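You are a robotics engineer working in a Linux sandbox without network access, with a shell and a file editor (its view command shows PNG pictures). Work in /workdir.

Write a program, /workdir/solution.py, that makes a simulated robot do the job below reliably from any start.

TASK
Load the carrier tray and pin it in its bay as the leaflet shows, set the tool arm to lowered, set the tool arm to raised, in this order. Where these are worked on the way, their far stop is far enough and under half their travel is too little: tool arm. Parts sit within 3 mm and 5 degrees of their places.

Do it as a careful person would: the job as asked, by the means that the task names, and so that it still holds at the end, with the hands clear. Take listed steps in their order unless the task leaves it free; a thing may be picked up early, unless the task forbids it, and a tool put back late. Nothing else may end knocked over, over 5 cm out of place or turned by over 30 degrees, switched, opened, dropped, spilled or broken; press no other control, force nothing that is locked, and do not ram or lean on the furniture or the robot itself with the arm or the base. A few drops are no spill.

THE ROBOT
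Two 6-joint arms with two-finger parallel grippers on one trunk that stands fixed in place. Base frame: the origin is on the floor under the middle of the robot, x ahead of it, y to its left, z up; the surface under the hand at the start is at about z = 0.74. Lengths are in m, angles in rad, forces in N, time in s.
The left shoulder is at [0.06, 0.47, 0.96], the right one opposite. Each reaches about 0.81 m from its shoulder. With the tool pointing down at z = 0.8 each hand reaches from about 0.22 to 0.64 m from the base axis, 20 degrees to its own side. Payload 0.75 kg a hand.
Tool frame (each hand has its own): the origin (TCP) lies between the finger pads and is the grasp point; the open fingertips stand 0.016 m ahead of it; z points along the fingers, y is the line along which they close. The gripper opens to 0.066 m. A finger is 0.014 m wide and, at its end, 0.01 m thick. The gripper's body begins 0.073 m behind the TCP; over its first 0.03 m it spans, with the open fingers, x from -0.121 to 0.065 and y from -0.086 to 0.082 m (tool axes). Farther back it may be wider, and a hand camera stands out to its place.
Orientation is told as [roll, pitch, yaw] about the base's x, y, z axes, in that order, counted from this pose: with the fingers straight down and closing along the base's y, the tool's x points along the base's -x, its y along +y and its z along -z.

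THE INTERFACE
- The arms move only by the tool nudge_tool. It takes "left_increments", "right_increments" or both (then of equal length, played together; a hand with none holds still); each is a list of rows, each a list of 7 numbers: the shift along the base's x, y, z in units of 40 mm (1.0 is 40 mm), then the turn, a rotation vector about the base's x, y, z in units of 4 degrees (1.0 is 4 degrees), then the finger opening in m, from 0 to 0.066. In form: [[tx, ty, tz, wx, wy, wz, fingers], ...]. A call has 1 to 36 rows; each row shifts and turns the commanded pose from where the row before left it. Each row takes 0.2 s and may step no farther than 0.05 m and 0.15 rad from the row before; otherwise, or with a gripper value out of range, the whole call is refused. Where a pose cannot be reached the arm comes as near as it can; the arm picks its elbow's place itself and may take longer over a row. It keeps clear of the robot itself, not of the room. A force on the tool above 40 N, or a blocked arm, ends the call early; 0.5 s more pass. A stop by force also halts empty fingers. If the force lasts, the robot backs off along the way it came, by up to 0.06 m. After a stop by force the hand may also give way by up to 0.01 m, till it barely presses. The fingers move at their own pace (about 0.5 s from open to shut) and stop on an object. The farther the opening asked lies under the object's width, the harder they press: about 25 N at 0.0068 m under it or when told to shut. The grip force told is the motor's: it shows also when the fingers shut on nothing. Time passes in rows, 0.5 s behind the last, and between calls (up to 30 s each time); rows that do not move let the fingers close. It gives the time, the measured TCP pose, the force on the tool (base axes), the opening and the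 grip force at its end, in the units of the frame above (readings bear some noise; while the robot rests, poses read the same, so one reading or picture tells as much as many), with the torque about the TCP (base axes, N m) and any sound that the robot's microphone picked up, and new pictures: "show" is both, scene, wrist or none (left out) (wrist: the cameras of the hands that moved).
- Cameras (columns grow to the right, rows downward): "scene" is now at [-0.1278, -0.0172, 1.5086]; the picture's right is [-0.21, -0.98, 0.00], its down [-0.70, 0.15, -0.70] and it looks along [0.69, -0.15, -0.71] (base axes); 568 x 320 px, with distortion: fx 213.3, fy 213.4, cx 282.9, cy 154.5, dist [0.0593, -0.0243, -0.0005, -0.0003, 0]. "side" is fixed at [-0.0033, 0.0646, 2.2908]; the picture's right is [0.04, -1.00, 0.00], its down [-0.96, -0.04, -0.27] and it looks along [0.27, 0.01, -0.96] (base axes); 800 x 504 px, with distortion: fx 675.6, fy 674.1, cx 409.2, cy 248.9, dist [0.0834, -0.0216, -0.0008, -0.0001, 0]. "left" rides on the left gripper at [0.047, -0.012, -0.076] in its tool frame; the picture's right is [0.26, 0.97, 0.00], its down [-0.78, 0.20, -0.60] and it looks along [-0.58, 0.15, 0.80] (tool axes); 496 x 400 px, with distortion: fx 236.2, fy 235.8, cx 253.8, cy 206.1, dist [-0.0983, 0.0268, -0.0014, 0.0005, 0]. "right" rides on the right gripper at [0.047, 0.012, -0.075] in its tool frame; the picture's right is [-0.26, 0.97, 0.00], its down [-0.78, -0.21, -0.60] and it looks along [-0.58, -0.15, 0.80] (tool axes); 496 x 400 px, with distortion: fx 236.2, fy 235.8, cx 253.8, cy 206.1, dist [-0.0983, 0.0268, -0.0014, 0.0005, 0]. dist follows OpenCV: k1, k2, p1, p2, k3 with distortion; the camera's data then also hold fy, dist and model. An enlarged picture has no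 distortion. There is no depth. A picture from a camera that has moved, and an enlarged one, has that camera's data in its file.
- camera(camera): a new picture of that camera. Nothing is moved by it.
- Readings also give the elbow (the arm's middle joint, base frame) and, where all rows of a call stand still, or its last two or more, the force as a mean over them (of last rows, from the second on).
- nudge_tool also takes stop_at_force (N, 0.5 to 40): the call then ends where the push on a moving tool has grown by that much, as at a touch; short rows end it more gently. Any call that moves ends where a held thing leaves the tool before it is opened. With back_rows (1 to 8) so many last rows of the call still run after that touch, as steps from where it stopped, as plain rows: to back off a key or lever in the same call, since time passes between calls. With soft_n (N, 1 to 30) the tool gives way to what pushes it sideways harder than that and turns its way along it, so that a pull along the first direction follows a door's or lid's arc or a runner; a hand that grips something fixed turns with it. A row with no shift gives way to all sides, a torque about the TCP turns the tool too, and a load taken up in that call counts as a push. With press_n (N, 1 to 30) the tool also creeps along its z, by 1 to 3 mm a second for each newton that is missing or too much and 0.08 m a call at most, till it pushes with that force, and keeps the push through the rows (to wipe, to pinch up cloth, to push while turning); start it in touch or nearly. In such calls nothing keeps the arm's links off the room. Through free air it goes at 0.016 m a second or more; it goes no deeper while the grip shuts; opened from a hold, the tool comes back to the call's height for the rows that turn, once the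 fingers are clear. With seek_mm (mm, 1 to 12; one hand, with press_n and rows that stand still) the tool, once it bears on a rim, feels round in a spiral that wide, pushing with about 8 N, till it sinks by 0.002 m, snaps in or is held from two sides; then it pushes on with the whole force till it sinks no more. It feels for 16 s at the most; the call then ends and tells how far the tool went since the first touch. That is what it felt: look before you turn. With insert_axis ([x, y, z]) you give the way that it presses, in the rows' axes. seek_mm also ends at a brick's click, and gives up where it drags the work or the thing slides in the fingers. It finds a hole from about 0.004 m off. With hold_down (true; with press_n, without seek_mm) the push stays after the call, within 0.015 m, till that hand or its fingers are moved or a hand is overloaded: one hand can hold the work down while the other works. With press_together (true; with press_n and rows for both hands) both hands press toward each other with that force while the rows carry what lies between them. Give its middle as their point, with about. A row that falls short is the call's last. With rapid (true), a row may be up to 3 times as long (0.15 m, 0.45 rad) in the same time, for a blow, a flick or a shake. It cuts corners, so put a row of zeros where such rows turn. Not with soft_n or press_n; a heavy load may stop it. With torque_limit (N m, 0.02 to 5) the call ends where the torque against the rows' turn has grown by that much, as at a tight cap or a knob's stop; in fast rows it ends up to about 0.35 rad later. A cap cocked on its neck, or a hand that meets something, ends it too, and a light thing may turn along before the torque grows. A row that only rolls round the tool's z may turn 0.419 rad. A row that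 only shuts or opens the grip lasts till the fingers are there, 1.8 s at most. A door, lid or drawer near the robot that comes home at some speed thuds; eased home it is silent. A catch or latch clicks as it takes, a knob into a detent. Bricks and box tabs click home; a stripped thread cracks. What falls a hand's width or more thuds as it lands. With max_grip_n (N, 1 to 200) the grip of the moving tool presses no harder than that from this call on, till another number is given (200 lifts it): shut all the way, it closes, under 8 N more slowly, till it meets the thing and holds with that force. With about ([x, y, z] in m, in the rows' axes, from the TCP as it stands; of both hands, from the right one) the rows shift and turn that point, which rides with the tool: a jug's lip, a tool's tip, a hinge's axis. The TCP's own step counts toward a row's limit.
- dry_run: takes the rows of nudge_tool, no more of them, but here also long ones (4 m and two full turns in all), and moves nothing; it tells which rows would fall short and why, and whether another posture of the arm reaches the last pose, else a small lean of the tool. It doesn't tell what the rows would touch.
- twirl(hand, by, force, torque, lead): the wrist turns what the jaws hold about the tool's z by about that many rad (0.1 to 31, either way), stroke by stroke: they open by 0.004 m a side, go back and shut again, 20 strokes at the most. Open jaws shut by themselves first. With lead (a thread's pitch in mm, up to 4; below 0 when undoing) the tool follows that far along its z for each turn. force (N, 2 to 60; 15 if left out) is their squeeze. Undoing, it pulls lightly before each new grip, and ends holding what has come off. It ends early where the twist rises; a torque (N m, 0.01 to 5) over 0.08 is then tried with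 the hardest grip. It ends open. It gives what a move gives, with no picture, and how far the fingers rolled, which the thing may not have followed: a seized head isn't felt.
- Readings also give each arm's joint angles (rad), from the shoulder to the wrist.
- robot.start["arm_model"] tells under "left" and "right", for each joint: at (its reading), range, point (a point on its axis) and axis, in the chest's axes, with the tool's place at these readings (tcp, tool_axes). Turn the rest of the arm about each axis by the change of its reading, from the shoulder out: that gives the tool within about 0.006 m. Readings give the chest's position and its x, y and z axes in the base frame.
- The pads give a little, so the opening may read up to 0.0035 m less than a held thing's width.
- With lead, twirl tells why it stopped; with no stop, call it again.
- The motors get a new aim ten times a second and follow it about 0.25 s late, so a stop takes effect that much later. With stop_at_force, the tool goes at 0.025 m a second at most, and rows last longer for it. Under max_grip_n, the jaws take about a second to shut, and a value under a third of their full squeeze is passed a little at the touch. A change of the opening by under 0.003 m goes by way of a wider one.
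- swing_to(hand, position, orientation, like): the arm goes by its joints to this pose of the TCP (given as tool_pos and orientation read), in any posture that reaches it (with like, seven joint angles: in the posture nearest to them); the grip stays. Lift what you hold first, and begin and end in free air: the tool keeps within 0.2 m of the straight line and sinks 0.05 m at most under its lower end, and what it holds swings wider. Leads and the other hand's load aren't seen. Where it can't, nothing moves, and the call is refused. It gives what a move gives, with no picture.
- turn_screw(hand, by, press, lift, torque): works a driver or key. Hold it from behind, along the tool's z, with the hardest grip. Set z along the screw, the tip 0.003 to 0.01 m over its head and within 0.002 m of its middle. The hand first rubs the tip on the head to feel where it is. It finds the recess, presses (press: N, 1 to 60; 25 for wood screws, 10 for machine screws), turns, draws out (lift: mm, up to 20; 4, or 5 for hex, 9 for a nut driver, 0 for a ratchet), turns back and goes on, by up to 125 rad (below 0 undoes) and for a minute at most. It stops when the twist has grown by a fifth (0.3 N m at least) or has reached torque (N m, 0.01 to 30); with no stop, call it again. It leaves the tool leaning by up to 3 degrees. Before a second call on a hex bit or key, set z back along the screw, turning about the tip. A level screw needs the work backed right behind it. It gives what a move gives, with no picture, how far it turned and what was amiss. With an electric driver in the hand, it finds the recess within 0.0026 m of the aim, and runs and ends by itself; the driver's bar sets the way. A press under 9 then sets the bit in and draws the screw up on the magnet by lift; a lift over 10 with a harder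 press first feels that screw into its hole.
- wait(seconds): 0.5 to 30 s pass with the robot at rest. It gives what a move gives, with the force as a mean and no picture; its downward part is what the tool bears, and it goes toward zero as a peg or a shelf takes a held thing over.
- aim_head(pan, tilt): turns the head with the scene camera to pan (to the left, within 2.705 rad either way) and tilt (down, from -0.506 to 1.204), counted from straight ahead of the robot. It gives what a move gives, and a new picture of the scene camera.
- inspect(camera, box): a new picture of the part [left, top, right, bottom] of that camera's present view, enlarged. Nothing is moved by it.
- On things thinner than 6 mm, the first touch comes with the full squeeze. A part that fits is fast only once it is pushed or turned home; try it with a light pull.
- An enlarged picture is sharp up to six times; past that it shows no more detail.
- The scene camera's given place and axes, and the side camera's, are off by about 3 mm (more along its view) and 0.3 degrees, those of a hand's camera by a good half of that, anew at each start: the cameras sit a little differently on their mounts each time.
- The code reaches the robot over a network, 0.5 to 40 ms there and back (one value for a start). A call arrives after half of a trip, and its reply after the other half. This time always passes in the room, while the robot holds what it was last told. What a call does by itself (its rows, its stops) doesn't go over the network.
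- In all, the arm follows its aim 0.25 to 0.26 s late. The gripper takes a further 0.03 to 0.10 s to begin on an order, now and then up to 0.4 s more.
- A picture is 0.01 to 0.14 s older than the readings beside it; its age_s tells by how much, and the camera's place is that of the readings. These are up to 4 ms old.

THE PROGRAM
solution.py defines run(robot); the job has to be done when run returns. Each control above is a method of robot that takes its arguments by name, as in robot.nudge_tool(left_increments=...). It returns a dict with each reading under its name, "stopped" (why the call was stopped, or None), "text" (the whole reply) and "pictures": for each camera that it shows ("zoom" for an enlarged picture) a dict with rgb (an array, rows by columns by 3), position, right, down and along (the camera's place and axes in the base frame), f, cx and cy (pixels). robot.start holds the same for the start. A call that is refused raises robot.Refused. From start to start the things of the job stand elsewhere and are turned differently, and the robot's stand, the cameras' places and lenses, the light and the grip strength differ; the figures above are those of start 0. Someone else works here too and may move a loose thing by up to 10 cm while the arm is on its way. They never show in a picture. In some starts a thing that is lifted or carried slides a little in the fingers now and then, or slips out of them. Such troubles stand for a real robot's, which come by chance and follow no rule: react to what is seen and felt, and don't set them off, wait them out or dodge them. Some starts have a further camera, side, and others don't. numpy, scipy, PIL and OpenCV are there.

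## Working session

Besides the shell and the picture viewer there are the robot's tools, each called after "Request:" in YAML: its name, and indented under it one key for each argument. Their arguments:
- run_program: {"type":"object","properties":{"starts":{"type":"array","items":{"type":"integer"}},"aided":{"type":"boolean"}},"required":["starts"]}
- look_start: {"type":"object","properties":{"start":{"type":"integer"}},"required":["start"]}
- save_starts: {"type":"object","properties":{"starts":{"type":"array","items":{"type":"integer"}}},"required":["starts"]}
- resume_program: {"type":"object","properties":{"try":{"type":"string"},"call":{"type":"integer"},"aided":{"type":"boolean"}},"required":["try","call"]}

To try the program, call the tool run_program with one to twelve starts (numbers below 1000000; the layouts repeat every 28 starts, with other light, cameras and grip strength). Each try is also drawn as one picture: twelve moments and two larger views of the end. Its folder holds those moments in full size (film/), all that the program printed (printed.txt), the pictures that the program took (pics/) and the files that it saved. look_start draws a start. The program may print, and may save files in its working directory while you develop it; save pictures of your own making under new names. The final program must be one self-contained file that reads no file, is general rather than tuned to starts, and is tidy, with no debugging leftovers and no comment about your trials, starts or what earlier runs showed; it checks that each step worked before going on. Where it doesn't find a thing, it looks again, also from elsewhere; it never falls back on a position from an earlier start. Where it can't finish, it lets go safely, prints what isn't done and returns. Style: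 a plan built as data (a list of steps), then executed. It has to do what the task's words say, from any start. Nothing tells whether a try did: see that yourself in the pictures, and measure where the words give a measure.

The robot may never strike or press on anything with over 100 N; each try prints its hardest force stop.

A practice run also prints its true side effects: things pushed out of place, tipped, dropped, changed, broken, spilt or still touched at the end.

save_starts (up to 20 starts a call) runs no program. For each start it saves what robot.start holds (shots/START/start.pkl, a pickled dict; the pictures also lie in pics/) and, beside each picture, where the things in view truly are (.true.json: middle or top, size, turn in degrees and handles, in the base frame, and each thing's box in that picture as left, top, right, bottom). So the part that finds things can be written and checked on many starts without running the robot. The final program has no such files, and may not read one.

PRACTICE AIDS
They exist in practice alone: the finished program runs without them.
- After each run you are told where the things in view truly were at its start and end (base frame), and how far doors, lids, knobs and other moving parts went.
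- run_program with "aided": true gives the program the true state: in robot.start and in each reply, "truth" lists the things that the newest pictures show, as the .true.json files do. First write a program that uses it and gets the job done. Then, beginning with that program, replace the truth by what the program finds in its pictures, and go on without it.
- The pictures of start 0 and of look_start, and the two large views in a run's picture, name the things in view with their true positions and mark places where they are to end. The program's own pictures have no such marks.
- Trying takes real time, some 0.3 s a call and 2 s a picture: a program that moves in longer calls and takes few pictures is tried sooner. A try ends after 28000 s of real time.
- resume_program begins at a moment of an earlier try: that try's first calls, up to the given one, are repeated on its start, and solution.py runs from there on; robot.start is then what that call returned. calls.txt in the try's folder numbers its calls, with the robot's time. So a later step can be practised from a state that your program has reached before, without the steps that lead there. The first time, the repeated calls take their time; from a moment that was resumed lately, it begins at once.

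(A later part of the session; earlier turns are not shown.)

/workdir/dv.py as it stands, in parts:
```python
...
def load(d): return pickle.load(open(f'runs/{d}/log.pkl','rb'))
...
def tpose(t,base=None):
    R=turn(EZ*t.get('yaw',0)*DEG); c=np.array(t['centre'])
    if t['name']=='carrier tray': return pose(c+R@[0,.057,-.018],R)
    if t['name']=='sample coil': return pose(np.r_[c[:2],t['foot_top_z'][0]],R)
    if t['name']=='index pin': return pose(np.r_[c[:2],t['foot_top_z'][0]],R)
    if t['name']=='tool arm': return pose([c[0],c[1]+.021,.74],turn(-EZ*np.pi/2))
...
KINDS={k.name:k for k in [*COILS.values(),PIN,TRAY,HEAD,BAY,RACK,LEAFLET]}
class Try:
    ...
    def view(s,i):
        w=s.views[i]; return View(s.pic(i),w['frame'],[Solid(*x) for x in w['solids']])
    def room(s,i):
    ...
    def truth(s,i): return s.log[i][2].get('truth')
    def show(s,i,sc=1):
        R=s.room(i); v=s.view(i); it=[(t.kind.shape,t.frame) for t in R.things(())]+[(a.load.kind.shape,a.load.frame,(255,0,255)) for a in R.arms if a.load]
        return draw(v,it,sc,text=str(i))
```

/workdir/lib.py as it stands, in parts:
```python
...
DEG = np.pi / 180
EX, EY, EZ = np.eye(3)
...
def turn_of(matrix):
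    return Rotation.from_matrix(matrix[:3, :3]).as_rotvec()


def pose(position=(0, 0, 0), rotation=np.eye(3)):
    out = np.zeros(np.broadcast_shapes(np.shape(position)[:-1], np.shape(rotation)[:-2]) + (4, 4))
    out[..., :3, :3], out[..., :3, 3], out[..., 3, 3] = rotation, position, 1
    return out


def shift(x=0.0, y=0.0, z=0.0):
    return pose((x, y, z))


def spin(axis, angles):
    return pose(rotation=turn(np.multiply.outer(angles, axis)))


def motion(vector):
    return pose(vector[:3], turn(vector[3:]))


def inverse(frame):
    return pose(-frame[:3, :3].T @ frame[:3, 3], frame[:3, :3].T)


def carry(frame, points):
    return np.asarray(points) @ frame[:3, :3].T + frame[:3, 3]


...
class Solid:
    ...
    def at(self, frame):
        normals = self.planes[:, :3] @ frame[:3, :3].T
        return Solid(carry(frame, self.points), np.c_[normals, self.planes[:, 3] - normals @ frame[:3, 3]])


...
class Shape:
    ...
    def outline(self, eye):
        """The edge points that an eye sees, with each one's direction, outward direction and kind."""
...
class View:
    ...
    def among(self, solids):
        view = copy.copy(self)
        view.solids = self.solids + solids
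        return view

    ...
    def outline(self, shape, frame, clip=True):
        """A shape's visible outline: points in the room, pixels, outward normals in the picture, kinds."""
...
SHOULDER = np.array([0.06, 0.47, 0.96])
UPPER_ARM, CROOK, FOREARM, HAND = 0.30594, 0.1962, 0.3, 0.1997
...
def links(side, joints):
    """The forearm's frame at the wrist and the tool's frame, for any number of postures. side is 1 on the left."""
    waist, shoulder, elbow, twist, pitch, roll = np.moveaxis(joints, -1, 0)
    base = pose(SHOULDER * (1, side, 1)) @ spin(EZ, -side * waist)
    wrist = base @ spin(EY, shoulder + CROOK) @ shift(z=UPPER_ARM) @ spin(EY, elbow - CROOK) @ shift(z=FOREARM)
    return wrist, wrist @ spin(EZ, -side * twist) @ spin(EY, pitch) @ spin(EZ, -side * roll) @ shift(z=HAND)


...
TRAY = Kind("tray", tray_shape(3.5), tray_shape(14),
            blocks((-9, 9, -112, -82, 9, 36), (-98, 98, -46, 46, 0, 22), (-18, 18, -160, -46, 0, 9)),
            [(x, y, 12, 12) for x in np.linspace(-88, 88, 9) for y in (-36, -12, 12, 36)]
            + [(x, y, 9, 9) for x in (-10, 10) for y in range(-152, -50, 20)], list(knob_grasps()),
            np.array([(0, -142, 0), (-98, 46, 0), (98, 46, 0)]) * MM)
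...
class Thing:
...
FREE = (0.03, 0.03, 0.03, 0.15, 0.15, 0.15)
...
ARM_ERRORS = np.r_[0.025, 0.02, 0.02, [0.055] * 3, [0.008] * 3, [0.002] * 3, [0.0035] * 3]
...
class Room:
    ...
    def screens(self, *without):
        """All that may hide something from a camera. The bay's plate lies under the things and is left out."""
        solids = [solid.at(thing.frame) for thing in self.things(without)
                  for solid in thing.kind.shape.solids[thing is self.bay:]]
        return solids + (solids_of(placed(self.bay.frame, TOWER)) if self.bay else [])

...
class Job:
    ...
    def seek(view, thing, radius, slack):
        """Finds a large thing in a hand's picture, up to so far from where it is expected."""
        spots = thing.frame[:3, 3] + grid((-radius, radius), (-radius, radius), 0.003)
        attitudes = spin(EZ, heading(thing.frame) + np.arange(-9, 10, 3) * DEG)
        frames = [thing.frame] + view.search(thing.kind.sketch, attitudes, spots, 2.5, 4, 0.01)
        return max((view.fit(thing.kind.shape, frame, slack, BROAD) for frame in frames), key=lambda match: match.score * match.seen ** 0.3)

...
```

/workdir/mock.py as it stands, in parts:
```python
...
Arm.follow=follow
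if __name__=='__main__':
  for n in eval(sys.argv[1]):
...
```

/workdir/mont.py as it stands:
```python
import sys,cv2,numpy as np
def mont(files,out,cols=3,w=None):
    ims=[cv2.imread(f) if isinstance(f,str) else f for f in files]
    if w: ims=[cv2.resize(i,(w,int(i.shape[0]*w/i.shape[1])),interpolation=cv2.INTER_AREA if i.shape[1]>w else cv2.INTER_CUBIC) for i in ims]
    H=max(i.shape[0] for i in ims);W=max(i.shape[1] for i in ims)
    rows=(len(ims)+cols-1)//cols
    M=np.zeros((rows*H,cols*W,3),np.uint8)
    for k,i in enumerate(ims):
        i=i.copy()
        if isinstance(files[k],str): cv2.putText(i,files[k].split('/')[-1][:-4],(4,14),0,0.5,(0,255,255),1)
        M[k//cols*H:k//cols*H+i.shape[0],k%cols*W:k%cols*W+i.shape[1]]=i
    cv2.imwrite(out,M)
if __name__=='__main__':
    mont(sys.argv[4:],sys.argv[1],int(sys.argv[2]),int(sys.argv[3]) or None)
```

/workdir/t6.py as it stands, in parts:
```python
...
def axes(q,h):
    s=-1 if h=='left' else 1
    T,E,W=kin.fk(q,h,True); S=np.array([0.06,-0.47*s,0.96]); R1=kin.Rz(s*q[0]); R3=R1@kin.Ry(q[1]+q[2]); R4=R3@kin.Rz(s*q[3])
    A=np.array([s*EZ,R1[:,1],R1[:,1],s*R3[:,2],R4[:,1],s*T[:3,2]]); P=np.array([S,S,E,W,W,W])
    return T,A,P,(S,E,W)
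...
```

```bash
cd /workdir; sed -n 24,105p runs/014_start0/dev.txt | cut -c1-250
```

```text
[45 117s]   note rack 0.9 0.89 moved [-0.2 1.1 0.0|0.2 0.0 -0.1]
[48 127s]   note bay 0.77 0.75 moved [0.1 -0.5 -0.1|0.1 -0.1 -0.2]
[48 129s]   errors [-28.5  -5.4   6.8  94.3   9.1  50.2   6.2  -1.5   2.5   0.2   1.3   1.6  -0.7  -1.8  -1.1] [-2.8 -0.8 10.9 -1.4  2.1 -0.2] misfits [2.5 0.8 1.2 0.6 1.  1.3 1.4 1.5 0.5 0.5 0.6]
[48 129s] STEP survey the bench 39
[52 139s]   tray [415.8 290.2 740.0|0.0 0.0 52.8] in bay [-286.8 -94.1 0.0|0.0 0.0 142.7]
[60 202s]   parts [('bla', 0.94, '', [365, -2, 780], 1), ('blu', 0.88, '', [447, -16, 780], 2), ('bla', 0.87, '', [465, -75, 781], 2), ('red', 0.84, '', [351, -430, 770], 2), ('blu', 0.83, '', [349, 66, 780], 1), ('red', 0.8, '', [238, -70, 771], 1),
[60 202s] STEP load coil 1 8
[60 204s]   hop blue coil left final 0.2 from [355.9 68.5 749.7|-1.9 0.7 -164.3] to [435.1 352.1 748.0|0.0 0.0 52.8] lean 0 w 0.0065 gc 0.17
[62 214s]   parts [('bla', 0.94, '', [365, -2, 780], 1), ('blu', 0.88, '', [447, -16, 780], 2), ('bla', 0.87, '', [465, -75, 781], 2), ('red', 0.84, '', [351, -430, 770], 2), ('red', 0.8, '', [238, -70, 771], 1), ('pin', 0.79, '', [287, 128, 764], 2)
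[63 216s]     go miss [ 0.3 -0.8  0.5] [-0.1  0.  -0.1] F [ 1.2 -2.   4.3]
[64 217s]     measure blue coil 0.65 1.0 moved [-0.7 -0.9 2.8|-0.5 -0.2 -0.1]
[65 218s]     go miss [ 1.  -0.1 -0.4] [ 0.   0.  -0.1] F [ 1.4 -2.7  2.5]
[66 219s]   grip (0.0, 0.0) gap 5.6
[67 221s]     go miss [ 0.3 -0.8  0.3] [-0.3 -0.2 -0. ] F [-2.3  1.5 -4.9]
[70 235s]     hold 0.87 0.66 moved [-0.6 0.3 -1.1|-1.0 0.0 0.1]
[70 235s]       vs grasp [-0.6 0.2 -0.5|-0.9 0.2 0.2]
[70 236s]     tray 0.84 0.64 moved [0.2 -5.1 8.1|-0.2 0.6 0.5]
[70 236s]       load in tray [59.8 28.6 42.4|-0.8 -0.6 -0.3]
[71 237s]     go miss [-0.1 -0.9 -0.2] [-0.2  0.1  0.2] F [-8.2  1.9  0.3]
[72 240s]     go miss [-0.7  0.1  1.2] [-0.  -0.2  0.2] F [2.1 0.5 4.2]
[73 241s]     hold 0.71 0.66 moved [0.4 -0.9 2.5|0.2 -0.7 -0.3]
[73 241s]       vs grasp [-0.2 -0.6 2.0|-0.8 -0.6 -0.0]
[73 241s]     tray 0.91 0.2 moved [-0.3 0.2 -0.7|-0.3 -0.6 -0.2]
[73 241s]       load in tray [61.7 21.2 28.9|0.3 -0.3 0.1]
[74 242s]     go miss [-0.4 -1.   0.6] [-0.   0.2  0.2] F [ 1.9 -0.8  4.4]
[75 243s]     hold 0.76 0.66 moved [0.5 0.0 0.2|0.1 -0.6 -0.2]
[75 243s]       vs grasp [0.3 -0.6 2.3|-0.6 -1.2 -0.3]
[75 244s]     tray 0.83 0.2 moved [0.3 0.2 -0.2|0.0 -0.0 0.0]
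[75 244s]       load in tray [60.1 21.7 26.1|0.3 -0.4 -0.1]
[76 245s]     go miss [-0.3 -1.9 -0.3] [ 0.1  0.1 -0.3] F [ 1.5 -1.4  3. ]
[77 249s]     hold 0.0 0.0 moved [0.0 0.0 0.0|0.0 0.0 0.0]
[77 249s]       vs grasp [0.1 -0.9 2.3|-0.7 -1.1 -0.2]
[77 249s]     tray 0.87 0.2 moved [-0.3 -0.2 -0.0|0.2 0.0 0.0]
[77 249s]       load in tray [59.4 21.4 24.7|-0.1 -0.0 -0.3]
[78 252s]     go miss [1.3 0.3 1.1] [ 0.1 -0.1 -0.1] F [-8.1  1.5 -0.5]
[79 253s]     hold 0.74 0.62 moved [1.3 -2.2 2.5|-6.6 -3.8 -1.7]
[79 253s]       vs grasp [1.3 -3.0 4.8|-7.2 -4.9 -1.9]
[79 253s]     tray 0.91 0.17 moved [-0.0 0.5 -0.0|-0.0 0.0 0.2]
[79 253s]       load in tray [63.5 18.3 28.6|-6.5 -3.9 -1.9]
[80 257s]     go miss [1.9 0.1 1.3] [-0.4 -0.6 -0.3] F [-10.2   1.8   2.5]
[81 258s]     go miss [ 3.  -0.1  9.8] [-0.4 -1.2 -0.4] F [ 3.1 -0.6 25. ]
[82 259s]   grip (0.022, 0.022) gap 21.5
[83 261s]     go miss [-0.2  1.1  0.1] [-0.3 -0.1  0.1] F [-1.3 -0.2 -6.5]
[84 263s]     tray 0.88 0.28 moved [-1.8 -0.7 0.1|-0.0 -0.0 0.8]
[84 263s]     measure blue coil 0.73 0.77 moved [-0.1 2.0 -0.6|1.1 0.9 0.2]
[84 263s] TROUBLE the blue coil doesn't sit right
[84 263s] STEP survey the bench 38
[87 274s]   tray [415.8 290.0 740.0|0.0 0.0 54.2] in bay [-286.7 -94.0 0.0|0.0 0.0 144.1]
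[95 343s]   parts [('blu', 0.79, 'c', [441, 360, 786], 1), ('bla', 0.94, '', [364, -2, 780], 1), ('blu', 0.88, '', [447, -16, 780], 2), ('bla', 0.87, '', [465, -75, 781], 2), ('red', 0.83, '', [351, -430, 770], 1), ('red', 0.8, '', [238, -70, 771], 1
[95 343s] STEP load coil 1 7
[95 343s]   hop blue coil left final 0.2 from [436.1 353.0 755.9|-0.4 0.4 54.0] to [433.7 352.3 748.0|0.0 0.0 54.2] lean 0 w 0.0065 gc 0.17
[97 354s]   parts [('bla', 0.94, '', [364, -2, 780], 1), ('blu', 0.88, '', [447, -16, 780], 2), ('bla', 0.87, '', [465, -75, 781], 2), ('red', 0.83, '', [351, -430, 770], 1), ('red', 0.8, '', [238, -70, 771], 1), ('pin', 0.78, '', [287, 128, 764], 2)
[98 357s]     go miss [ 0.3 -0.5 -0.2] [ 0.  -0.2  0.2] F [ 2.4 -0.2  3.9]
[99 359s]     measure blue coil 0.57 0.82 moved [0.9 -1.1 -0.8|-1.7 -0.1 -0.8]
[100 360s]     go miss [0.  0.1 0.3] [-0.1 -0.2 -0.2] F [ 1.2 -1.   3.2]
[101 362s]   grip (0.0, 0.0) gap 5.6
[102 364s]     go miss [1.  0.  2.2] [ 0.  -0.1  0. ] F [-0.4  0.8 -5.9]
[104 367s]     hold 0.89 0.69 moved [0.4 1.0 -2.8|3.3 -0.6 0.1]
[104 367s]       vs grasp [0.4 1.1 -2.9|3.5 -0.7 0.2]
[104 367s]     tray 0.85 0.49 moved [0.9 -6.0 7.1|0.3 0.5 -0.1]
[104 367s]       load in tray [61.6 29.5 44.3|2.9 -1.4 0.2]
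[105 368s]     go miss [-0.5  1.6 -0.7] [0.2 0.3 0. ] F [ 9.7 -3.4 -2. ]
[106 371s]     go miss [ 0.7 -0.3  0.1] [ 0.1 -0.1  0. ] F [ 2.2 -0.1  4.3]
[107 372s]     hold 0.76 0.69 moved [0.3 0.1 0.7|0.6 -0.3 0.1]
[107 372s]       vs grasp [0.8 1.1 -2.3|4.1 -0.9 0.3]
[107 372s]     tray 0.61 0.21 moved [0.4 -0.9 0.2|-0.2 -0.3 0.1]
[107 372s]       load in tray [61.3 22.1 25.2|0.8 -0.1 0.1]
[108 374s]     go miss [-0.1  0.2 -0.9] [-0.  -0.1  0.2] F [ 2.4 -0.5  4.2]
[109 376s]     go miss [0.1 0.1 4.4] [-0.1 -0.3  0.3] F [-3.5  2.1 13.4]
[110 378s]   grip (0.022, 0.022) gap 21.3
[111 380s]     go miss [-0.4 -0.4  0.9] [-0.3 -0.2 -0. ] F [-1.2 -1.1 -5.7]
[112 381s]     tray 0.75 0.25 moved [-0.7 -0.4 -0.3|-0.2 -0.0 -0.0]
[112 381s]     measure blue coil 0.6 0.83 moved [0.1 2.0 6.8|0.9 -1.2 2.6]
[112 381s] TROUBLE the blue coil doesn't sit right
[112 381s] STEP survey the bench 37
[115 391s]   tray [416.8 290.0 740.0|0.0 0.0 53.8] in bay [-286.7 -93.1 0.0|0.0 0.0 143.7]
[123 454s]   parts [('bla', 0.94, '', [364, -2, 780], 1), ('blu', 0.92, '', [455, 367, 769], 0), ('blu', 0.88, '', [447, -16, 780], 2), ('bla', 0.87, '', [465, -75, 781], 2), ('red', 0.84, '', [351, -430, 771], 2), ('red', 0.8, '', [238, -70, 771], 1
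[123 454s] STEP load coil 1 6
[123 455s]   hop blue coil left final 0.2 from [450.3 360.6 739.2|-0.1 0.5 53.9] to [435.1 352.2 748.0|0.0 0.0 53.8] lean 0 w 0.0065 gc 0.17
[125 464s]   parts [('bla', 0.94, '', [364, -2, 780], 1), ('blu', 0.88, '', [447, -16, 780], 2), ('bla', 0.87, '', [465, -75, 781], 2), ('red', 0.84, '', [351, -430, 771], 2), ('red', 0.8, '', [238, -70, 771], 1), ('pin', 0.79, '', [287, 128, 764], 2
[125 464s] TROUBLE the blue coil isn't where it was
[125 464s] STEP survey the bench 36
```

```bash
cd /workdir; cat > sh.py <<'E'
from dv import *
import sys
T=Try(sys.argv[1]); ids=eval(sys.argv[2]); ids=[i for i in ids if i in T.views]
ims=[T.show(i,1) for i in ids]
ims=[cv2.resize(im,(496,400)) for im in ims]
cols=int(sys.argv[3]) if len(sys.argv)>3 else 3
while len(ims)%cols: ims.append(ims[0]*0)
cv2.imwrite('pics/m.png',np.vstack([np.hstack(ims[k:k+cols]) for k in range(0,len(ims),cols)])); print(ids)
E
rm -f pics/m.png; python3 sh.py 014_start0 "range(61,96)"
```

```text
[61, 63, 69, 72, 74, 76, 78, 83, 85, 86, 87, 88, 89, 90, 91, 92, 93, 94]
```

View /workdir/pics/m.png

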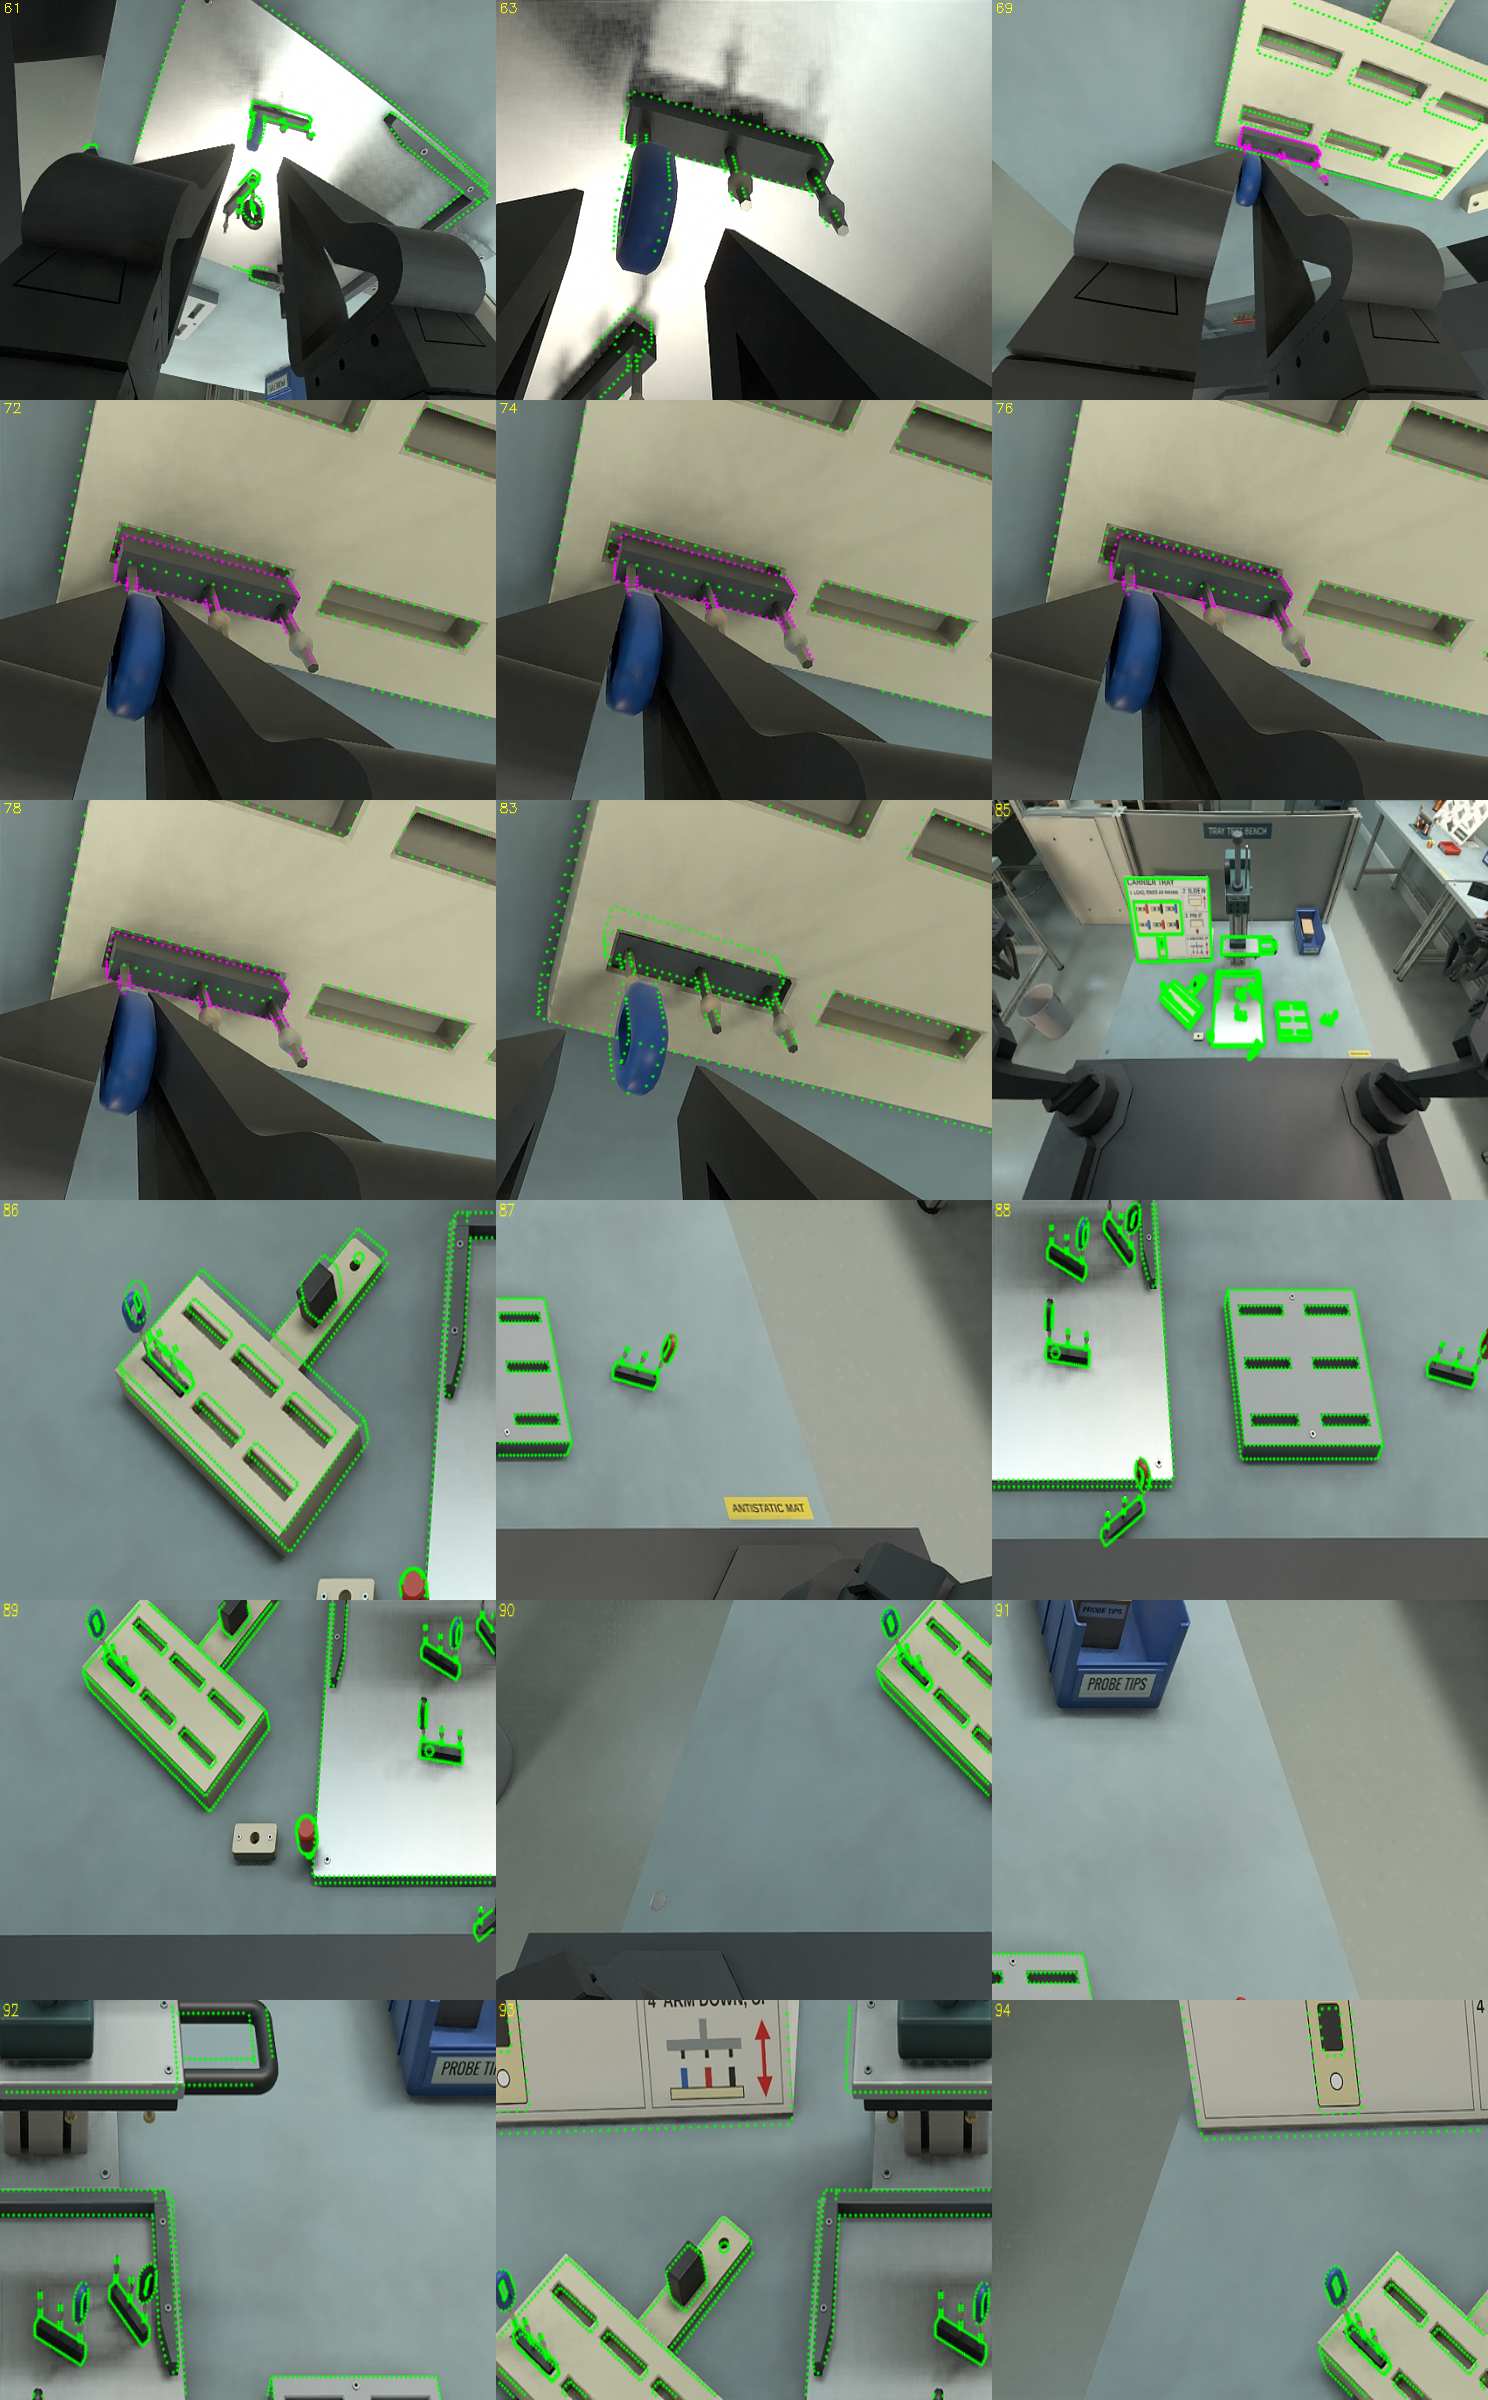

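```bash
cd /workdir; cat > t23.py <<'E'
from dv import *
import sys
for d in sys.argv[1:]:
  T=Try(d); print(d); last=None
  for i in sorted(T.views):
    w=T.views[i]; tr=[t for t in (T.truth(i) or []) if t['name']=='carrier tray']
    if w['eye']=='scene' or not tr or i>200: continue
    v=T.view(i); F=tpose(tr[0]); R=T.room(i)
    if v.focal[0]>300: continue
    if R.tray is None or len(v.outline(TRAY.shape,F)[0])<250: continue
    a=[a for a in R.arms if a.name==w['eye']][0]
    v=v.among([s.at(a.load.frame) for s in a.load.kind.shape.solids] if a.load else [])
    m=Job.seek(v,Thing(TRAY,F),.02,FREE)
    if m.score>.7: e=m.frame@inverse(F); print(i,w['eye'],round(m.score,2),round(m.seen,2),'err',(carry(m.frame,[0,0,.02])-carry(F,[0,0,.02]))*1e3,turn_of(e)/DEG,'q',a.joints,'dist',round(np.linalg.norm(v.frame[:3,3]-F[:3,3]),2), 'load' if a.load else '')
  print([t for t in T.truth(max(T.views)) if t['name']=='sample coil' and .745<t['foot_top_z'][0]])
E
timeout 500 python3 t23.py 014_start0 014_start15
```

```text
014_start0
9 left 0.89 0.94 err [ 5.22  6.19 -1.73] [ 3.22 -1.13 -3.5 ] q [0.53 0.05 1.89 0.   1.29 0.01] dist 0.31 
11 left 0.91 0.92 err [ 6.79  0.58 -2.02] [-0.36 -0.83  0.26] q [0.16 0.69 1.07 0.38 1.5  2.66] dist 0.32 
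14 left 0.86 0.95 err [5.8  1.97 0.52] [ 0.31 -0.23 -0.18] q [ 0.76 -0.05  2.61 -1.92  0.52 -0.39] dist 0.25 
20 left 0.88 0.88 err [ 3.46  0.41 -0.75] [-0.04  0.12 -0.38] q [ 0.2  -0.03  2.58  2.15  0.38  1.01] dist 0.25 
23 left 0.88 1.0 err [ 2.58 -0.19 -0.2 ] [ 0.52  0.06 -0.2 ] q [-0.16  0.09  2.2   0.64  0.79 -2.72] dist 0.3 
26 left 0.91 0.95 err [ 5.58  0.55 -0.74] [ 0.17 -0.57 -0.33] q [ 1.17  0.57  1.22 -0.28  0.97  2.28] dist 0.47 
44 right 0.82 0.65 err [3.99 1.65 0.65] [ 0.33  0.03 -0.81] q [ 0.02 -0.02  2.55  1.34  0.75  1.18] dist 0.7 
69 left 0.84 0.64 err [4.65 1.16 8.1 ] [-0.95  0.03  0.4 ] q [ 0.29  0.34  1.88 -0.07  0.92  2.75] dist 0.21 load
96 left 0.84 0.55 err [4.69 0.26 7.71] [-0.07  1.08  0.33] q [ 0.28  0.31  1.85 -0.07  0.98 -0.39] dist 0.23 
103 left 0.85 0.49 err [5.61 0.85 7.02] [-0.23  1.01  0.03] q [ 0.29  0.33  1.88 -0.07  0.93 -0.38] dist 0.22 load
124 left 0.84 0.44 err [5.93 1.53 7.52] [ 0.08  0.93 -0.05] q [ 0.26  0.38  1.81 -0.07  0.97 -0.41] dist 0.22 
137 left 0.84 0.46 err [6.02 1.39 7.51] [-0.01  1.06 -0.06] q [ 0.26  0.37  1.81 -0.06  0.97 -0.41] dist 0.22 
152 left 0.84 0.45 err [6.   1.4  7.51] [-0.02  0.99 -0.05] q [ 0.26  0.38  1.81 -0.07  0.96 -0.41] dist 0.22 
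154 left 0.85 0.6 err [5.16 1.24 6.99] [ 0.03  1.15 -0.12] q [ 0.3   0.32  1.82 -0.07  1.01 -0.38] dist 0.23 
161 left 0.84 0.5 err [4.89 0.76 7.08] [-0.25  1.01  0.73] q [ 0.3   0.34  1.87 -0.07  0.93 -0.37] dist 0.21 load
184 left 0.85 0.54 err [5.54 1.38 7.21] [-0.03  1.13  0.03] q [ 0.29  0.32  1.85 -0.07  0.97 -0.4 ] dist 0.23 
191 left 0.85 0.5 err [4.88 1.47 6.97] [-0.18  1.13 -0.01] q [ 0.29  0.35  1.85 -0.07  0.94 -0.39] dist 0.21 load
[{'name': 'sample coil', 'centre': [0.468, -0.073, 0.783], 'size': [0.046, 0.017, 0.067], 'yaw': -144.0, 'tilt': 0, 'foot_top_z': [0.75, 0.817]}, {'name': 'sample coil', 'centre': [0.447, -0.013, 0.783], 'size': [0.046, 0.017, 0.067], 'yaw': -119.0, 'tilt': 0, 'foot_top_z': [0.75, 0.817]}, {'name': 'sample coil', 'centre': [0.334, 0.079, 0.783], 'size': [0.046, 0.017, 0.067], 'yaw': 29.0, 'tilt': 0, 'foot_top_z': [0.75, 0.817]}, {'name': 'sample coil', 'centre': [0.36, -0.013, 0.783], 'size': [0.046, 0.017, 0.067], 'yaw': 82.0, 'tilt': 0, 'foot_top_z': [0.75, 0.817]}]
014_start15
9 left 0.85 0.82 err [4.45 3.33 6.38] [ 2.87 -1.38 -1.4 ] q [0.11 0.36 1.64 0.01 1.22 0.1 ] dist 0.27 
11 left 0.85 0.97 err [-5.82 -4.95 -1.28] [-0.22  0.32 -0.91] q [ 0.39 -0.15  2.45 -1.4   0.62 -0.81] dist 0.32 
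13 left 0.83 1.0 err [ 1.08 -2.37  1.19] [-0.28 -0.59 -0.15] q [-0.33  0.12  1.95  0.36  0.73 -2.71] dist 0.31 
16 left 0.81 0.91 err [1.55 2.01 1.2 ] [ 0.82 -1.42 -0.59] q [ 1.24  0.78  0.98 -0.54  1.21  2.36] dist 0.63 
19 left 0.84 0.88 err [-1.89 -4.7  -0.28] [-0.4  -0.16 -0.37] q [-0.38  0.23  2.17  1.34  0.68  1.44] dist 0.26 
21 left 0.84 0.94 err [ 1.64 -2.26  0.08] [-0.08  0.25 -0.02] q [-0.27  0.8   0.86  0.39  1.52  2.82] dist 0.3 
32 right 0.71 0.79 err [ 1.02 25.61 -0.54] [ 0.31  0.57 -0.02] q [ 0.04 -0.05  2.35  0.68  0.68 -2.46] dist 0.94 
44 right 0.87 0.4 err [1.67 1.05 2.4 ] [ 0.05  0.02 -0.78] q [0.16 0.13 2.34 1.47 0.7  1.41] dist 0.82 
74 left 0.86 0.52 err [ 4.33 -4.35  6.38] [-0.01 -0.72  0.07] q [-0.03  0.61  1.38 -0.07  1.14  0.22] dist 0.19 load
97 left 0.86 0.6 err [ 3.54 -3.1   6.36] [ 0.08 -0.78  0.84] q [-0.02  0.57  1.4  -0.08  1.13  0.23] dist 0.21 
104 left 0.85 0.52 err [ 3.75 -3.35  6.57] [-0.   -0.62  0.74] q [-0.03  0.6   1.38 -0.06  1.13  0.21] dist 0.19 load
125 left 0.86 0.59 err [ 4.59 -3.48  6.47] [-0.03 -0.77  0.17] q [-0.02  0.59  1.37 -0.08  1.16  0.24] dist 0.2 
134 left 0.86 0.53 err [ 4.13 -3.15  6.89] [ 0.02 -0.62  0.24] q [-0.03  0.6   1.39 -0.05  1.13  0.21] dist 0.19 load
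161 left 0.86 0.59 err [ 4.21 -3.58  6.69] [ 0.02 -0.63  0.28] q [-0.01  0.57  1.4  -0.08  1.12  0.24] dist 0.2 
176 left 0.83 0.64 err [ 4.33 -3.39  6.8 ] [-0.05 -0.68  0.28] q [-0.02  0.58  1.35 -0.06  1.21  0.21] dist 0.22 
191 left 0.83 0.65 err [ 3.89 -3.47  6.95] [-0.   -0.6   0.33] q [-0.02  0.57  1.37 -0.05  1.2   0.2 ] dist 0.22 
[{'name': 'sample coil', 'centre': [0.558, 0.514, 0.785], 'size': [0.046, 0.017, 0.067], 'yaw': -74.0, 'tilt': 0, 'foot_top_z': [0.752, 0.819]}, {'name': 'sample coil', 'centre': [0.485, 0.002, 0.783], 'size': [0.046, 0.017, 0.067], 'yaw': -162.0, 'tilt': 0, 'foot_top_z': [0.75, 0.817]}, {'name': 'sample coil', 'centre': [0.532, 0.443, 0.785], 'size': [0.046, 0.017, 0.067], 'yaw': -74.0, 'tilt': 0, 'foot_top_z': [0.752, 0.819]}]
```

```bash
cd /workdir; cat > t24.py <<'E'
from dv import *
import sys
out=[]
for d in sys.argv[1:]:
  T=Try(d); B=tpose([t for t in T.truth(0) if t['name']=='tool arm'][0]); cnt={}
  for i in sorted(T.views):
    w=T.views[i]
    if w['eye']=='scene' or 'zoom' in T.log[i][2]['pictures']: continue
    v=T.view(i); R=T.room(i); a=[a for a in R.arms if a.name==w['eye']][0]
    key=(a.name,*np.round(a.joints/.08)); cnt[key]=cnt.get(key,0)+1
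    if cnt[key]>1: continue
    tr=[t for t in (T.truth(i) or []) if t['name']=='carrier tray']
    v=v.among([s.at(a.load.frame) for s in a.load.kind.shape.solids] if a.load else [])
    for th,F in ((R.bay,B),(R.rack,B@shift(.2605,-.16)),(R.tray,tpose(tr[0]) if tr else None)):
        if F is None or th is None or np.linalg.norm(v.frame[:3,3]-F[:3,3])>.5: continue
        vv=v.among(R.screens(th))
        if len(vv.outline(th.kind.shape,F)[0])<.25*len(vv.outline(th.kind.shape,F,False)[0]): continue
        m=Job.seek(vv,Thing(th.kind,F),.02,FREE)
        if m.score>.72 and m.seen>.25:
            cam=v.frame; axes=np.kron(np.eye(2),cam[:3,:3].T)
            out.append(dict(d=d,i=i,arm=a.name,q=a.joints,kind=th.kind.name,F=F,seen=inverse(cam)@m.frame,doubt=axes@m.doubt@axes.T,mount=a.mount,errors=a.errors,score=m.score,vis=m.seen,load=bool(a.load)))
  print(d,len(out),flush=True)
pickle.dump(out,open(f'sight_{sys.argv[1]}.pkl','wb'))
E
export OMP_NUM_THREADS=1; (timeout 500 python3 t24.py 014_start0 014_start15 &) ; timeout 500 python3 t24.py 014_start1 014_start4; sleep 10; ls sight*
```

```text
014_start0 33
014_start1 38
014_start15 63
014_start4 68
sight_014_start0.pkl
sight_014_start1.pkl
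```

```bash
cd /workdir; cat > t25.py <<'E'
from dv import *
import glob,sys
S=sum((pickle.load(open(f,'rb')) for f in sorted(glob.glob('sight_*.pkl'))),[])
def linksx(side,q,g):
    w,s,e,t,p,r=q
    base=pose(SHOULDER*(1,side,1))@spin(EZ,-side*w)
    return base@shift(x=g[3])@spin(EY,s+CROOK)@shift(z=UPPER_ARM+g[0])@spin(EY,e-CROOK)@shift(z=FOREARM+g[1])@spin(EZ,-side*t)@spin(EY,p)@spin(EZ,-side*r)@shift(z=HAND+g[2])
def torques(side,q):
    w,s,e,t,p,r=q; u=np.sin(s+CROOK); f=np.sin(s+e); T=links(side,q)[1]; h=T[:3,2]
    Wf=links(side,q)[0]; out=np.array([np.cos(-side*w),np.sin(-side*w),0])
    ax_t=-side*Wf[:3,2]; ax_p=(Wf@spin(EZ,-side*t))[:3,1]; m=np.cross(h,-EZ)
    return u,f,h@out,m@ax_t,m@ax_p
def fit(groups,mode,verbose=False):
    n=len(groups); NG=16
    def res(x,split=False):
        g=x[:NG]*.02*mode; r=[x[:NG]*.3]; rr=[]
        for k,G in enumerate(groups):
            e=x[NG+15*k:NG+15*k+15]; r.append(e); e=e*ARM_ERRORS
            for s in G:
                side=1 if s['arm']=='left' else -1; u,f,h,tt,tp=s['tq']
                q=s['q']+e[:6]+np.array([0,g[4]*u+g[5]*f+g[6]*h,g[7]*f+g[8]*h,g[9]*tt+g[12]*np.tanh(tt*20),g[10]*tp+g[11]*np.tanh(tp*20),0])
                cam=pose(e[6:9])@linksx(side,q,g*.3)@s['mount']@motion(e[9:])
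                ex=inverse(cam)@s['F']; mid=KINDS[s['kind']].shape.middle
                d=np.r_[carry(ex,mid)-carry(s['seen'],mid),turn_of(ex@inverse(s['seen']))]
                r.append(s['W']@d); rr.append(np.r_[cam[:3,:3]@d[:3]*1e3,cam[:3,:3]@d[3:]/DEG])
        return rr if split else np.concatenate(r)
    from scipy.sparse import lil_matrix
    x0=np.zeros(NG+15*n); m=len(res(x0)); sp=lil_matrix((m,len(x0))); sp[:,:NG]=1; row=NG
    for k,G in enumerate(groups): sp[row:row+15+6*len(G),NG+15*k:NG+15*k+15]=1; row+=15+6*len(G)
    o=least_squares(res,x0,jac_sparsity=sp,loss='soft_l1',f_scale=2,max_nfev=25,tr_options=dict(atol=1e-10,btol=1e-10))
    rr=np.array(res(o.x,True)); print('cost',round(o.cost),'rms',np.sqrt((rr**2).mean(0)),'g',o.x[:NG]*20*mode,flush=True)
    if verbose:
        for s,r in zip(sum(groups,[]),rr): print(s['d'][4:],s['arm'][0],s['i'],s['kind'],round(s['vis'],1),s['q'],r.round(1))
for s in S:
    s['W']=np.linalg.inv(np.linalg.cholesky(4*s['doubt']+np.diag(np.repeat([.0008,.006],3)**2))); s['tq']=torques(1 if s['arm']=='left' else -1,s['q'])
groups=[[s for s in S if (s['d'],s['arm'])==k] for k in dict.fromkeys((s['d'],s['arm']) for s in S)]
if __name__=='__main__':
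    fit(groups[:2]+groups[2:3],np.zeros(16),True)
E
timeout 550 python3 t25.py
```

```text
cost 144 rms [0.96 1.09 1.8  2.05 0.76 0.35] g [-0.  0.  0.  0.  0.  0.  0.  0.  0.  0.  0.  0.  0.  0.  0.  0.]
start0 l 9 tray 0.9 [0.53 0.05 1.89 0.   1.29 0.01] [ 1.1 -0.1 -0.9 -0.4  0.5  0.3]
start0 l 11 bay 0.6 [0.16 0.69 1.07 0.38 1.5  2.66] [-0.3  1.5  1.2 -0.3  1.  -0.2]
start0 l 11 tray 0.9 [0.16 0.69 1.07 0.38 1.5  2.66] [ 0.4  0.9 -1.6  0.1  0.2  0.3]
start0 l 14 tray 1.0 [ 0.76 -0.05  2.61 -1.92  0.52 -0.39] [ 0.4 -0.8 -0.8  0.1  0.3  0.5]
start0 l 16 rack 0.6 [ 1.18  0.68  1.02 -0.59  1.13 -2.79] [-2.2  0.4  1.4  0.3  0.2  0.2]
start0 l 20 bay 0.6 [ 0.2  -0.03  2.58  2.15  0.38  1.01] [ 1.8 -2.5  0.  -0.2  1.  -0.6]
start0 l 20 tray 0.9 [ 0.2  -0.03  2.58  2.15  0.38  1.01] [ 0.2 -0.4 -0.4  0.2  0.   0.6]
start0 l 23 tray 1.0 [-0.16  0.09  2.2   0.64  0.79 -2.72] [ 0.2 -0.1 -0.8 -0.2  0.1  0.4]
start0 l 26 bay 0.8 [ 1.17  0.57  1.22 -0.28  0.97  2.28] [ 0.  -0.2  3.6 -0.3  0.9  0. ]
start0 l 26 tray 0.9 [ 1.17  0.57  1.22 -0.28  0.97  2.28] [ 1.2 -0.8  1.1 -0.1  0.4  0.6]
start0 l 61 bay 0.5 [ 1.    0.62  1.34 -0.05  1.2  -0.35] [1.  0.8 3.1 0.9 2.3 0.3]
start0 l 69 tray 0.6 [ 0.29  0.34  1.88 -0.07  0.92  2.75] [-0.7 -0.6 -1.   0.2  0.3  0.2]
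start0 l 96 tray 0.5 [ 0.28  0.31  1.85 -0.07  0.98 -0.39] [ 0.2  0.4 -0.5 -0.3 -0.3  0.2]
start0 l 103 tray 0.5 [ 0.29  0.33  1.88 -0.07  0.93 -0.38] [-0.5  0.2 -0.  -0.1 -0.2  0.6]
start0 l 124 tray 0.4 [ 0.26  0.38  1.81 -0.07  0.97 -0.41] [-0.7 -0.6 -0.1 -0.4 -0.2  0.6]
start0 l 154 tray 0.6 [ 0.3   0.32  1.82 -0.07  1.01 -0.38] [-0.4 -0.5  0.2 -0.4 -0.3  0.6]
start0 l 161 tray 0.5 [ 0.3   0.34  1.87 -0.07  0.93 -0.37] [ 0.1  0.2 -0.1 -0.1 -0.2 -0.1]
start0 l 239 tray 0.5 [ 0.31  0.37  1.83 -0.07  0.95 -0.4 ] [ 0.3  0.4 -0.3 -0.1 -0.3 -0. ]
start0 l 267 bay 0.4 [ 0.94  0.56  1.45 -0.06  1.12 -0.16] [-1.1  1.5  2.9  1.5 -0.3  0.1]
start0 l 267 tray 0.3 [ 0.94  0.56  1.45 -0.06  1.12 -0.16] [ 2.1 -0.7 -0.4  0.3  0.1  0.2]
start0 l 269 bay 0.4 [ 0.93  0.55  1.44 -0.04  1.14 -0.19] [-1.3  1.6  2.6  1.7 -0.5  0.2]
start0 l 269 tray 0.3 [ 0.93  0.55  1.44 -0.04  1.14 -0.19] [ 1.8 -0.8 -0.8  0.1  0.2  0.3]
start0 r 31 bay 0.4 [0.68 0.03 2.1  0.02 1.1  0.15] [ 1.1  0.1 -1.3 -0.8 -0.4  0.1]
start0 r 31 rack 0.9 [0.68 0.03 2.1  0.02 1.1  0.15] [-0.5  0.3 -0.3  0.4  0.2  0.4]
start0 r 33 rack 1.0 [ 0.4   0.63  1.15 -0.    1.6  -2.82] [-0.3 -0.1 -1.1  0.1 -0.4  0.4]
start0 r 35 rack 1.0 [-0.14 -0.21  2.52  0.61  0.75 -2.75] [-0.4 -0.8  1.2 -0.  -0.1  0.2]
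start0 r 38 bay 0.7 [ 1.18  0.88  0.83 -0.48  1.18  2.79] [1.2 0.6 0.1 0.4 0.5 0.2]
start0 r 38 rack 1.0 [ 1.18  0.88  0.83 -0.48  1.18  2.79] [-0.7  1.4  0.1  0.3 -0.1  0.3]
start0 r 41 bay 0.5 [ 1.07 -0.19  2.25 -0.74  0.75 -2.69] [  1.5  -5.1   6.3 -14.5   1.7   0.5]
start0 r 41 rack 1.0 [ 1.07 -0.19  2.25 -0.74  0.75 -2.69] [-0.6  0.9  0.1 -0.1 -0.1  0.4]
start0 r 44 bay 0.6 [ 0.02 -0.02  2.55  1.34  0.75  1.18] [ 1.4 -2.8  2.1 -0.   0.4  0.5]
start0 r 44 rack 0.9 [ 0.02 -0.02  2.55  1.34  0.75  1.18] [-1.  -0.3  0.2 -0.1 -0.   0.3]
start0 r 47 bay 0.7 [ 1.35  0.89  1.02 -0.94  1.5  -0.83] [ 0.8 -0.   0.1  0.1  0.1  0.4]
start15 l 9 tray 0.8 [0.11 0.36 1.64 0.01 1.22 0.1 ] [ 0.4  0.6 -0.3 -0.1  0.7  0.4]
start15 l 11 tray 1.0 [ 0.39 -0.15  2.45 -1.4   0.62 -0.81] [ 0.5  1.1 -1.6  0.2  0.6  0.5]
start15 l 13 tray 1.0 [-0.33  0.12  1.95  0.36  0.73 -2.71] [-0.  -0.4 -1.  -0.1  1.   0.4]
start15 l 16 bay 0.8 [ 1.24  0.78  0.98 -0.54  1.21  2.36] [-0.3 -1.   4.7 -0.2  1.2  0.1]
start15 l 19 tray 0.9 [-0.38  0.23  2.17  1.34  0.68  1.44] [ 0.4  0.3 -0.2  0.1  0.9  0.4]
start15 l 21 tray 0.9 [-0.27  0.8   0.86  0.39  1.52  2.82] [-0.5  0.2 -0.2  0.1  0.4  0.2]
start15 l 25 bay 0.8 [ 1.06  0.56  1.22 -0.57  0.97 -2.81] [ 1.8  0.1  4.2 -0.   1.8 -0.1]
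start15 l 25 rack 0.6 [ 1.06  0.56  1.22 -0.57  0.97 -2.81] [-2.7  0.7  2.8  1.3  0.1  0.1]
start15 l 74 tray 0.5 [-0.03  0.61  1.38 -0.07  1.14  0.22] [-0.1  1.1  0.5 -0.4  1.4  0.4]
start15 l 97 tray 0.6 [-0.02  0.57  1.4  -0.08  1.13  0.23] [ 0.5 -0.   0.6 -0.5  1.5 -0.4]
start15 l 161 tray 0.6 [-0.01  0.57  1.4  -0.08  1.12  0.24] [-0.1  0.3  0.1 -0.4  1.3  0.2]
start15 l 176 tray 0.6 [-0.02  0.58  1.35 -0.06  1.21  0.21] [-0.2  0.   0.1 -0.3  1.3  0.1]
start15 l 213 rack 0.4 [1.01 0.9  0.84 0.21 1.31 1.89] [-1.4 -0.7  4.7  0.7  0.9 -0.2]
start15 l 224 tray 0.6 [ 0.18  0.41  1.73 -0.22  0.74 -2.6 ] [-0.4  0.2 -0.3 -0.   0.7 -0.1]
start15 l 251 tray 0.6 [ 0.13  0.51  1.49 -0.07  1.13 -2.72] [ 0.2 -0.5 -0.4  0.1  0.   0.1]
start15 l 258 tray 0.6 [ 0.12  0.52  1.53 -0.06  1.07 -2.76] [ 0.5 -0.5 -0.1 -0.1  0.4  0.2]
start15 l 285 tray 0.6 [ 0.13  0.47  1.56 -0.07  1.05 -2.72] [-0.2 -0.2 -0.3  0.   0.3 -0.5]
start15 l 320 tray 0.7 [ 0.11  0.48  1.54 -0.05  1.08 -2.72] [-0.  -0.7 -0.5 -0.   0.2 -0.5]
start15 l 362 tray 0.6 [ 0.12  0.52  1.53 -0.06  1.07 -2.75] [ 0.4  0.1 -0.3 -0.   0.5  0.4]
start15 l 388 tray 0.7 [ 0.12  0.51  1.51 -0.06  1.11 -2.75] [-0.3  0.3 -0.3 -0.1  0.2  0.2]
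```

```bash
cd /workdir; cat > t26.py <<'E'
from t25 import *
S2=[s for s in S if s['kind']!='bay']
groups=[[s for s in S2 if (s['d'],s['arm'])==k] for k in dict.fromkeys((s['d'],s['arm']) for s in S2)]
print([len(g) for g in groups])
def M(*k): m=np.zeros(16); m[list(k)]=1; return m
for m in eval(sys.argv[1]): print(m); fit(groups,M(*m))
E
export OMP_NUM_THREADS=1; (timeout 550 python3 t26.py "[(),(0,1,2,3),(11,12)]" > o1.txt &) ; timeout 550 python3 t26.py "[(4,5,6,7,8,9,10),tuple(range(13))]"; cat o1.txt; grep errors runs/014_start0/dev.txt
```

```text
[16, 6, 18, 6, 18, 9, 16, 6]
(4, 5, 6, 7, 8, 9, 10)
cost 120 rms [1.21 1.28 1.3  0.63 0.41 0.26] g [ 0.    0.    0.    0.   -5.17 -2.15 -2.76 -0.82  1.71  6.98  1.71  0.    0.    0.    0.    0.  ]
(0, 1, 2, 3, 4, 5, 6, 7, 8, 9, 10, 11, 12)
cost 118 rms [1.2  1.28 1.29 0.63 0.41 0.26] g [-1.61 -1.67  5.21  5.29 -3.18 -3.42 -4.8  -0.82  4.96 10.35  4.16 -0.51 -0.49  0.    0.    0.  ]
[16, 6, 18, 6, 18, 9, 16, 6]
()
cost 129 rms [1.3  1.34 1.41 0.63 0.46 0.26] g [-0.  0.  0.  0.  0.  0.  0.  0.  0.  0.  0.  0.  0.  0.  0.  0.]
(0, 1, 2, 3)
cost 126 rms [1.26 1.3  1.36 0.63 0.45 0.26] g [ 0.07  2.91 -1.11  1.48  0.    0.    0.    0.    0.    0.    0.    0.    0.    0.    0.    0.  ]
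[27 64s]   errors [-12.2 -14.6   0.7  52.1   2.8  31.    3.3   3.4  -3.3  -0.1  -0.2  -1.3  -5.4  -0.5  -0.5] [-0.8 -0.8  8.3 -6.5  0.9 -0.2] misfits [3.7 0.6 1.2 1.8 2.  1.8 3.2 1.  1.5 2.7]
[48 129s]   errors [-28.5  -5.4   6.8  94.3   9.1  50.2   6.2  -1.5   2.5   0.2   1.3   1.6  -0.7  -1.8  -1.1] [-2.8 -0.8 10.9 -1.4  2.1 -0.2] misfits [2.5 0.8 1.2 0.6 1.  1.3 1.4 1.5 0.5 0.5 0.6]
```

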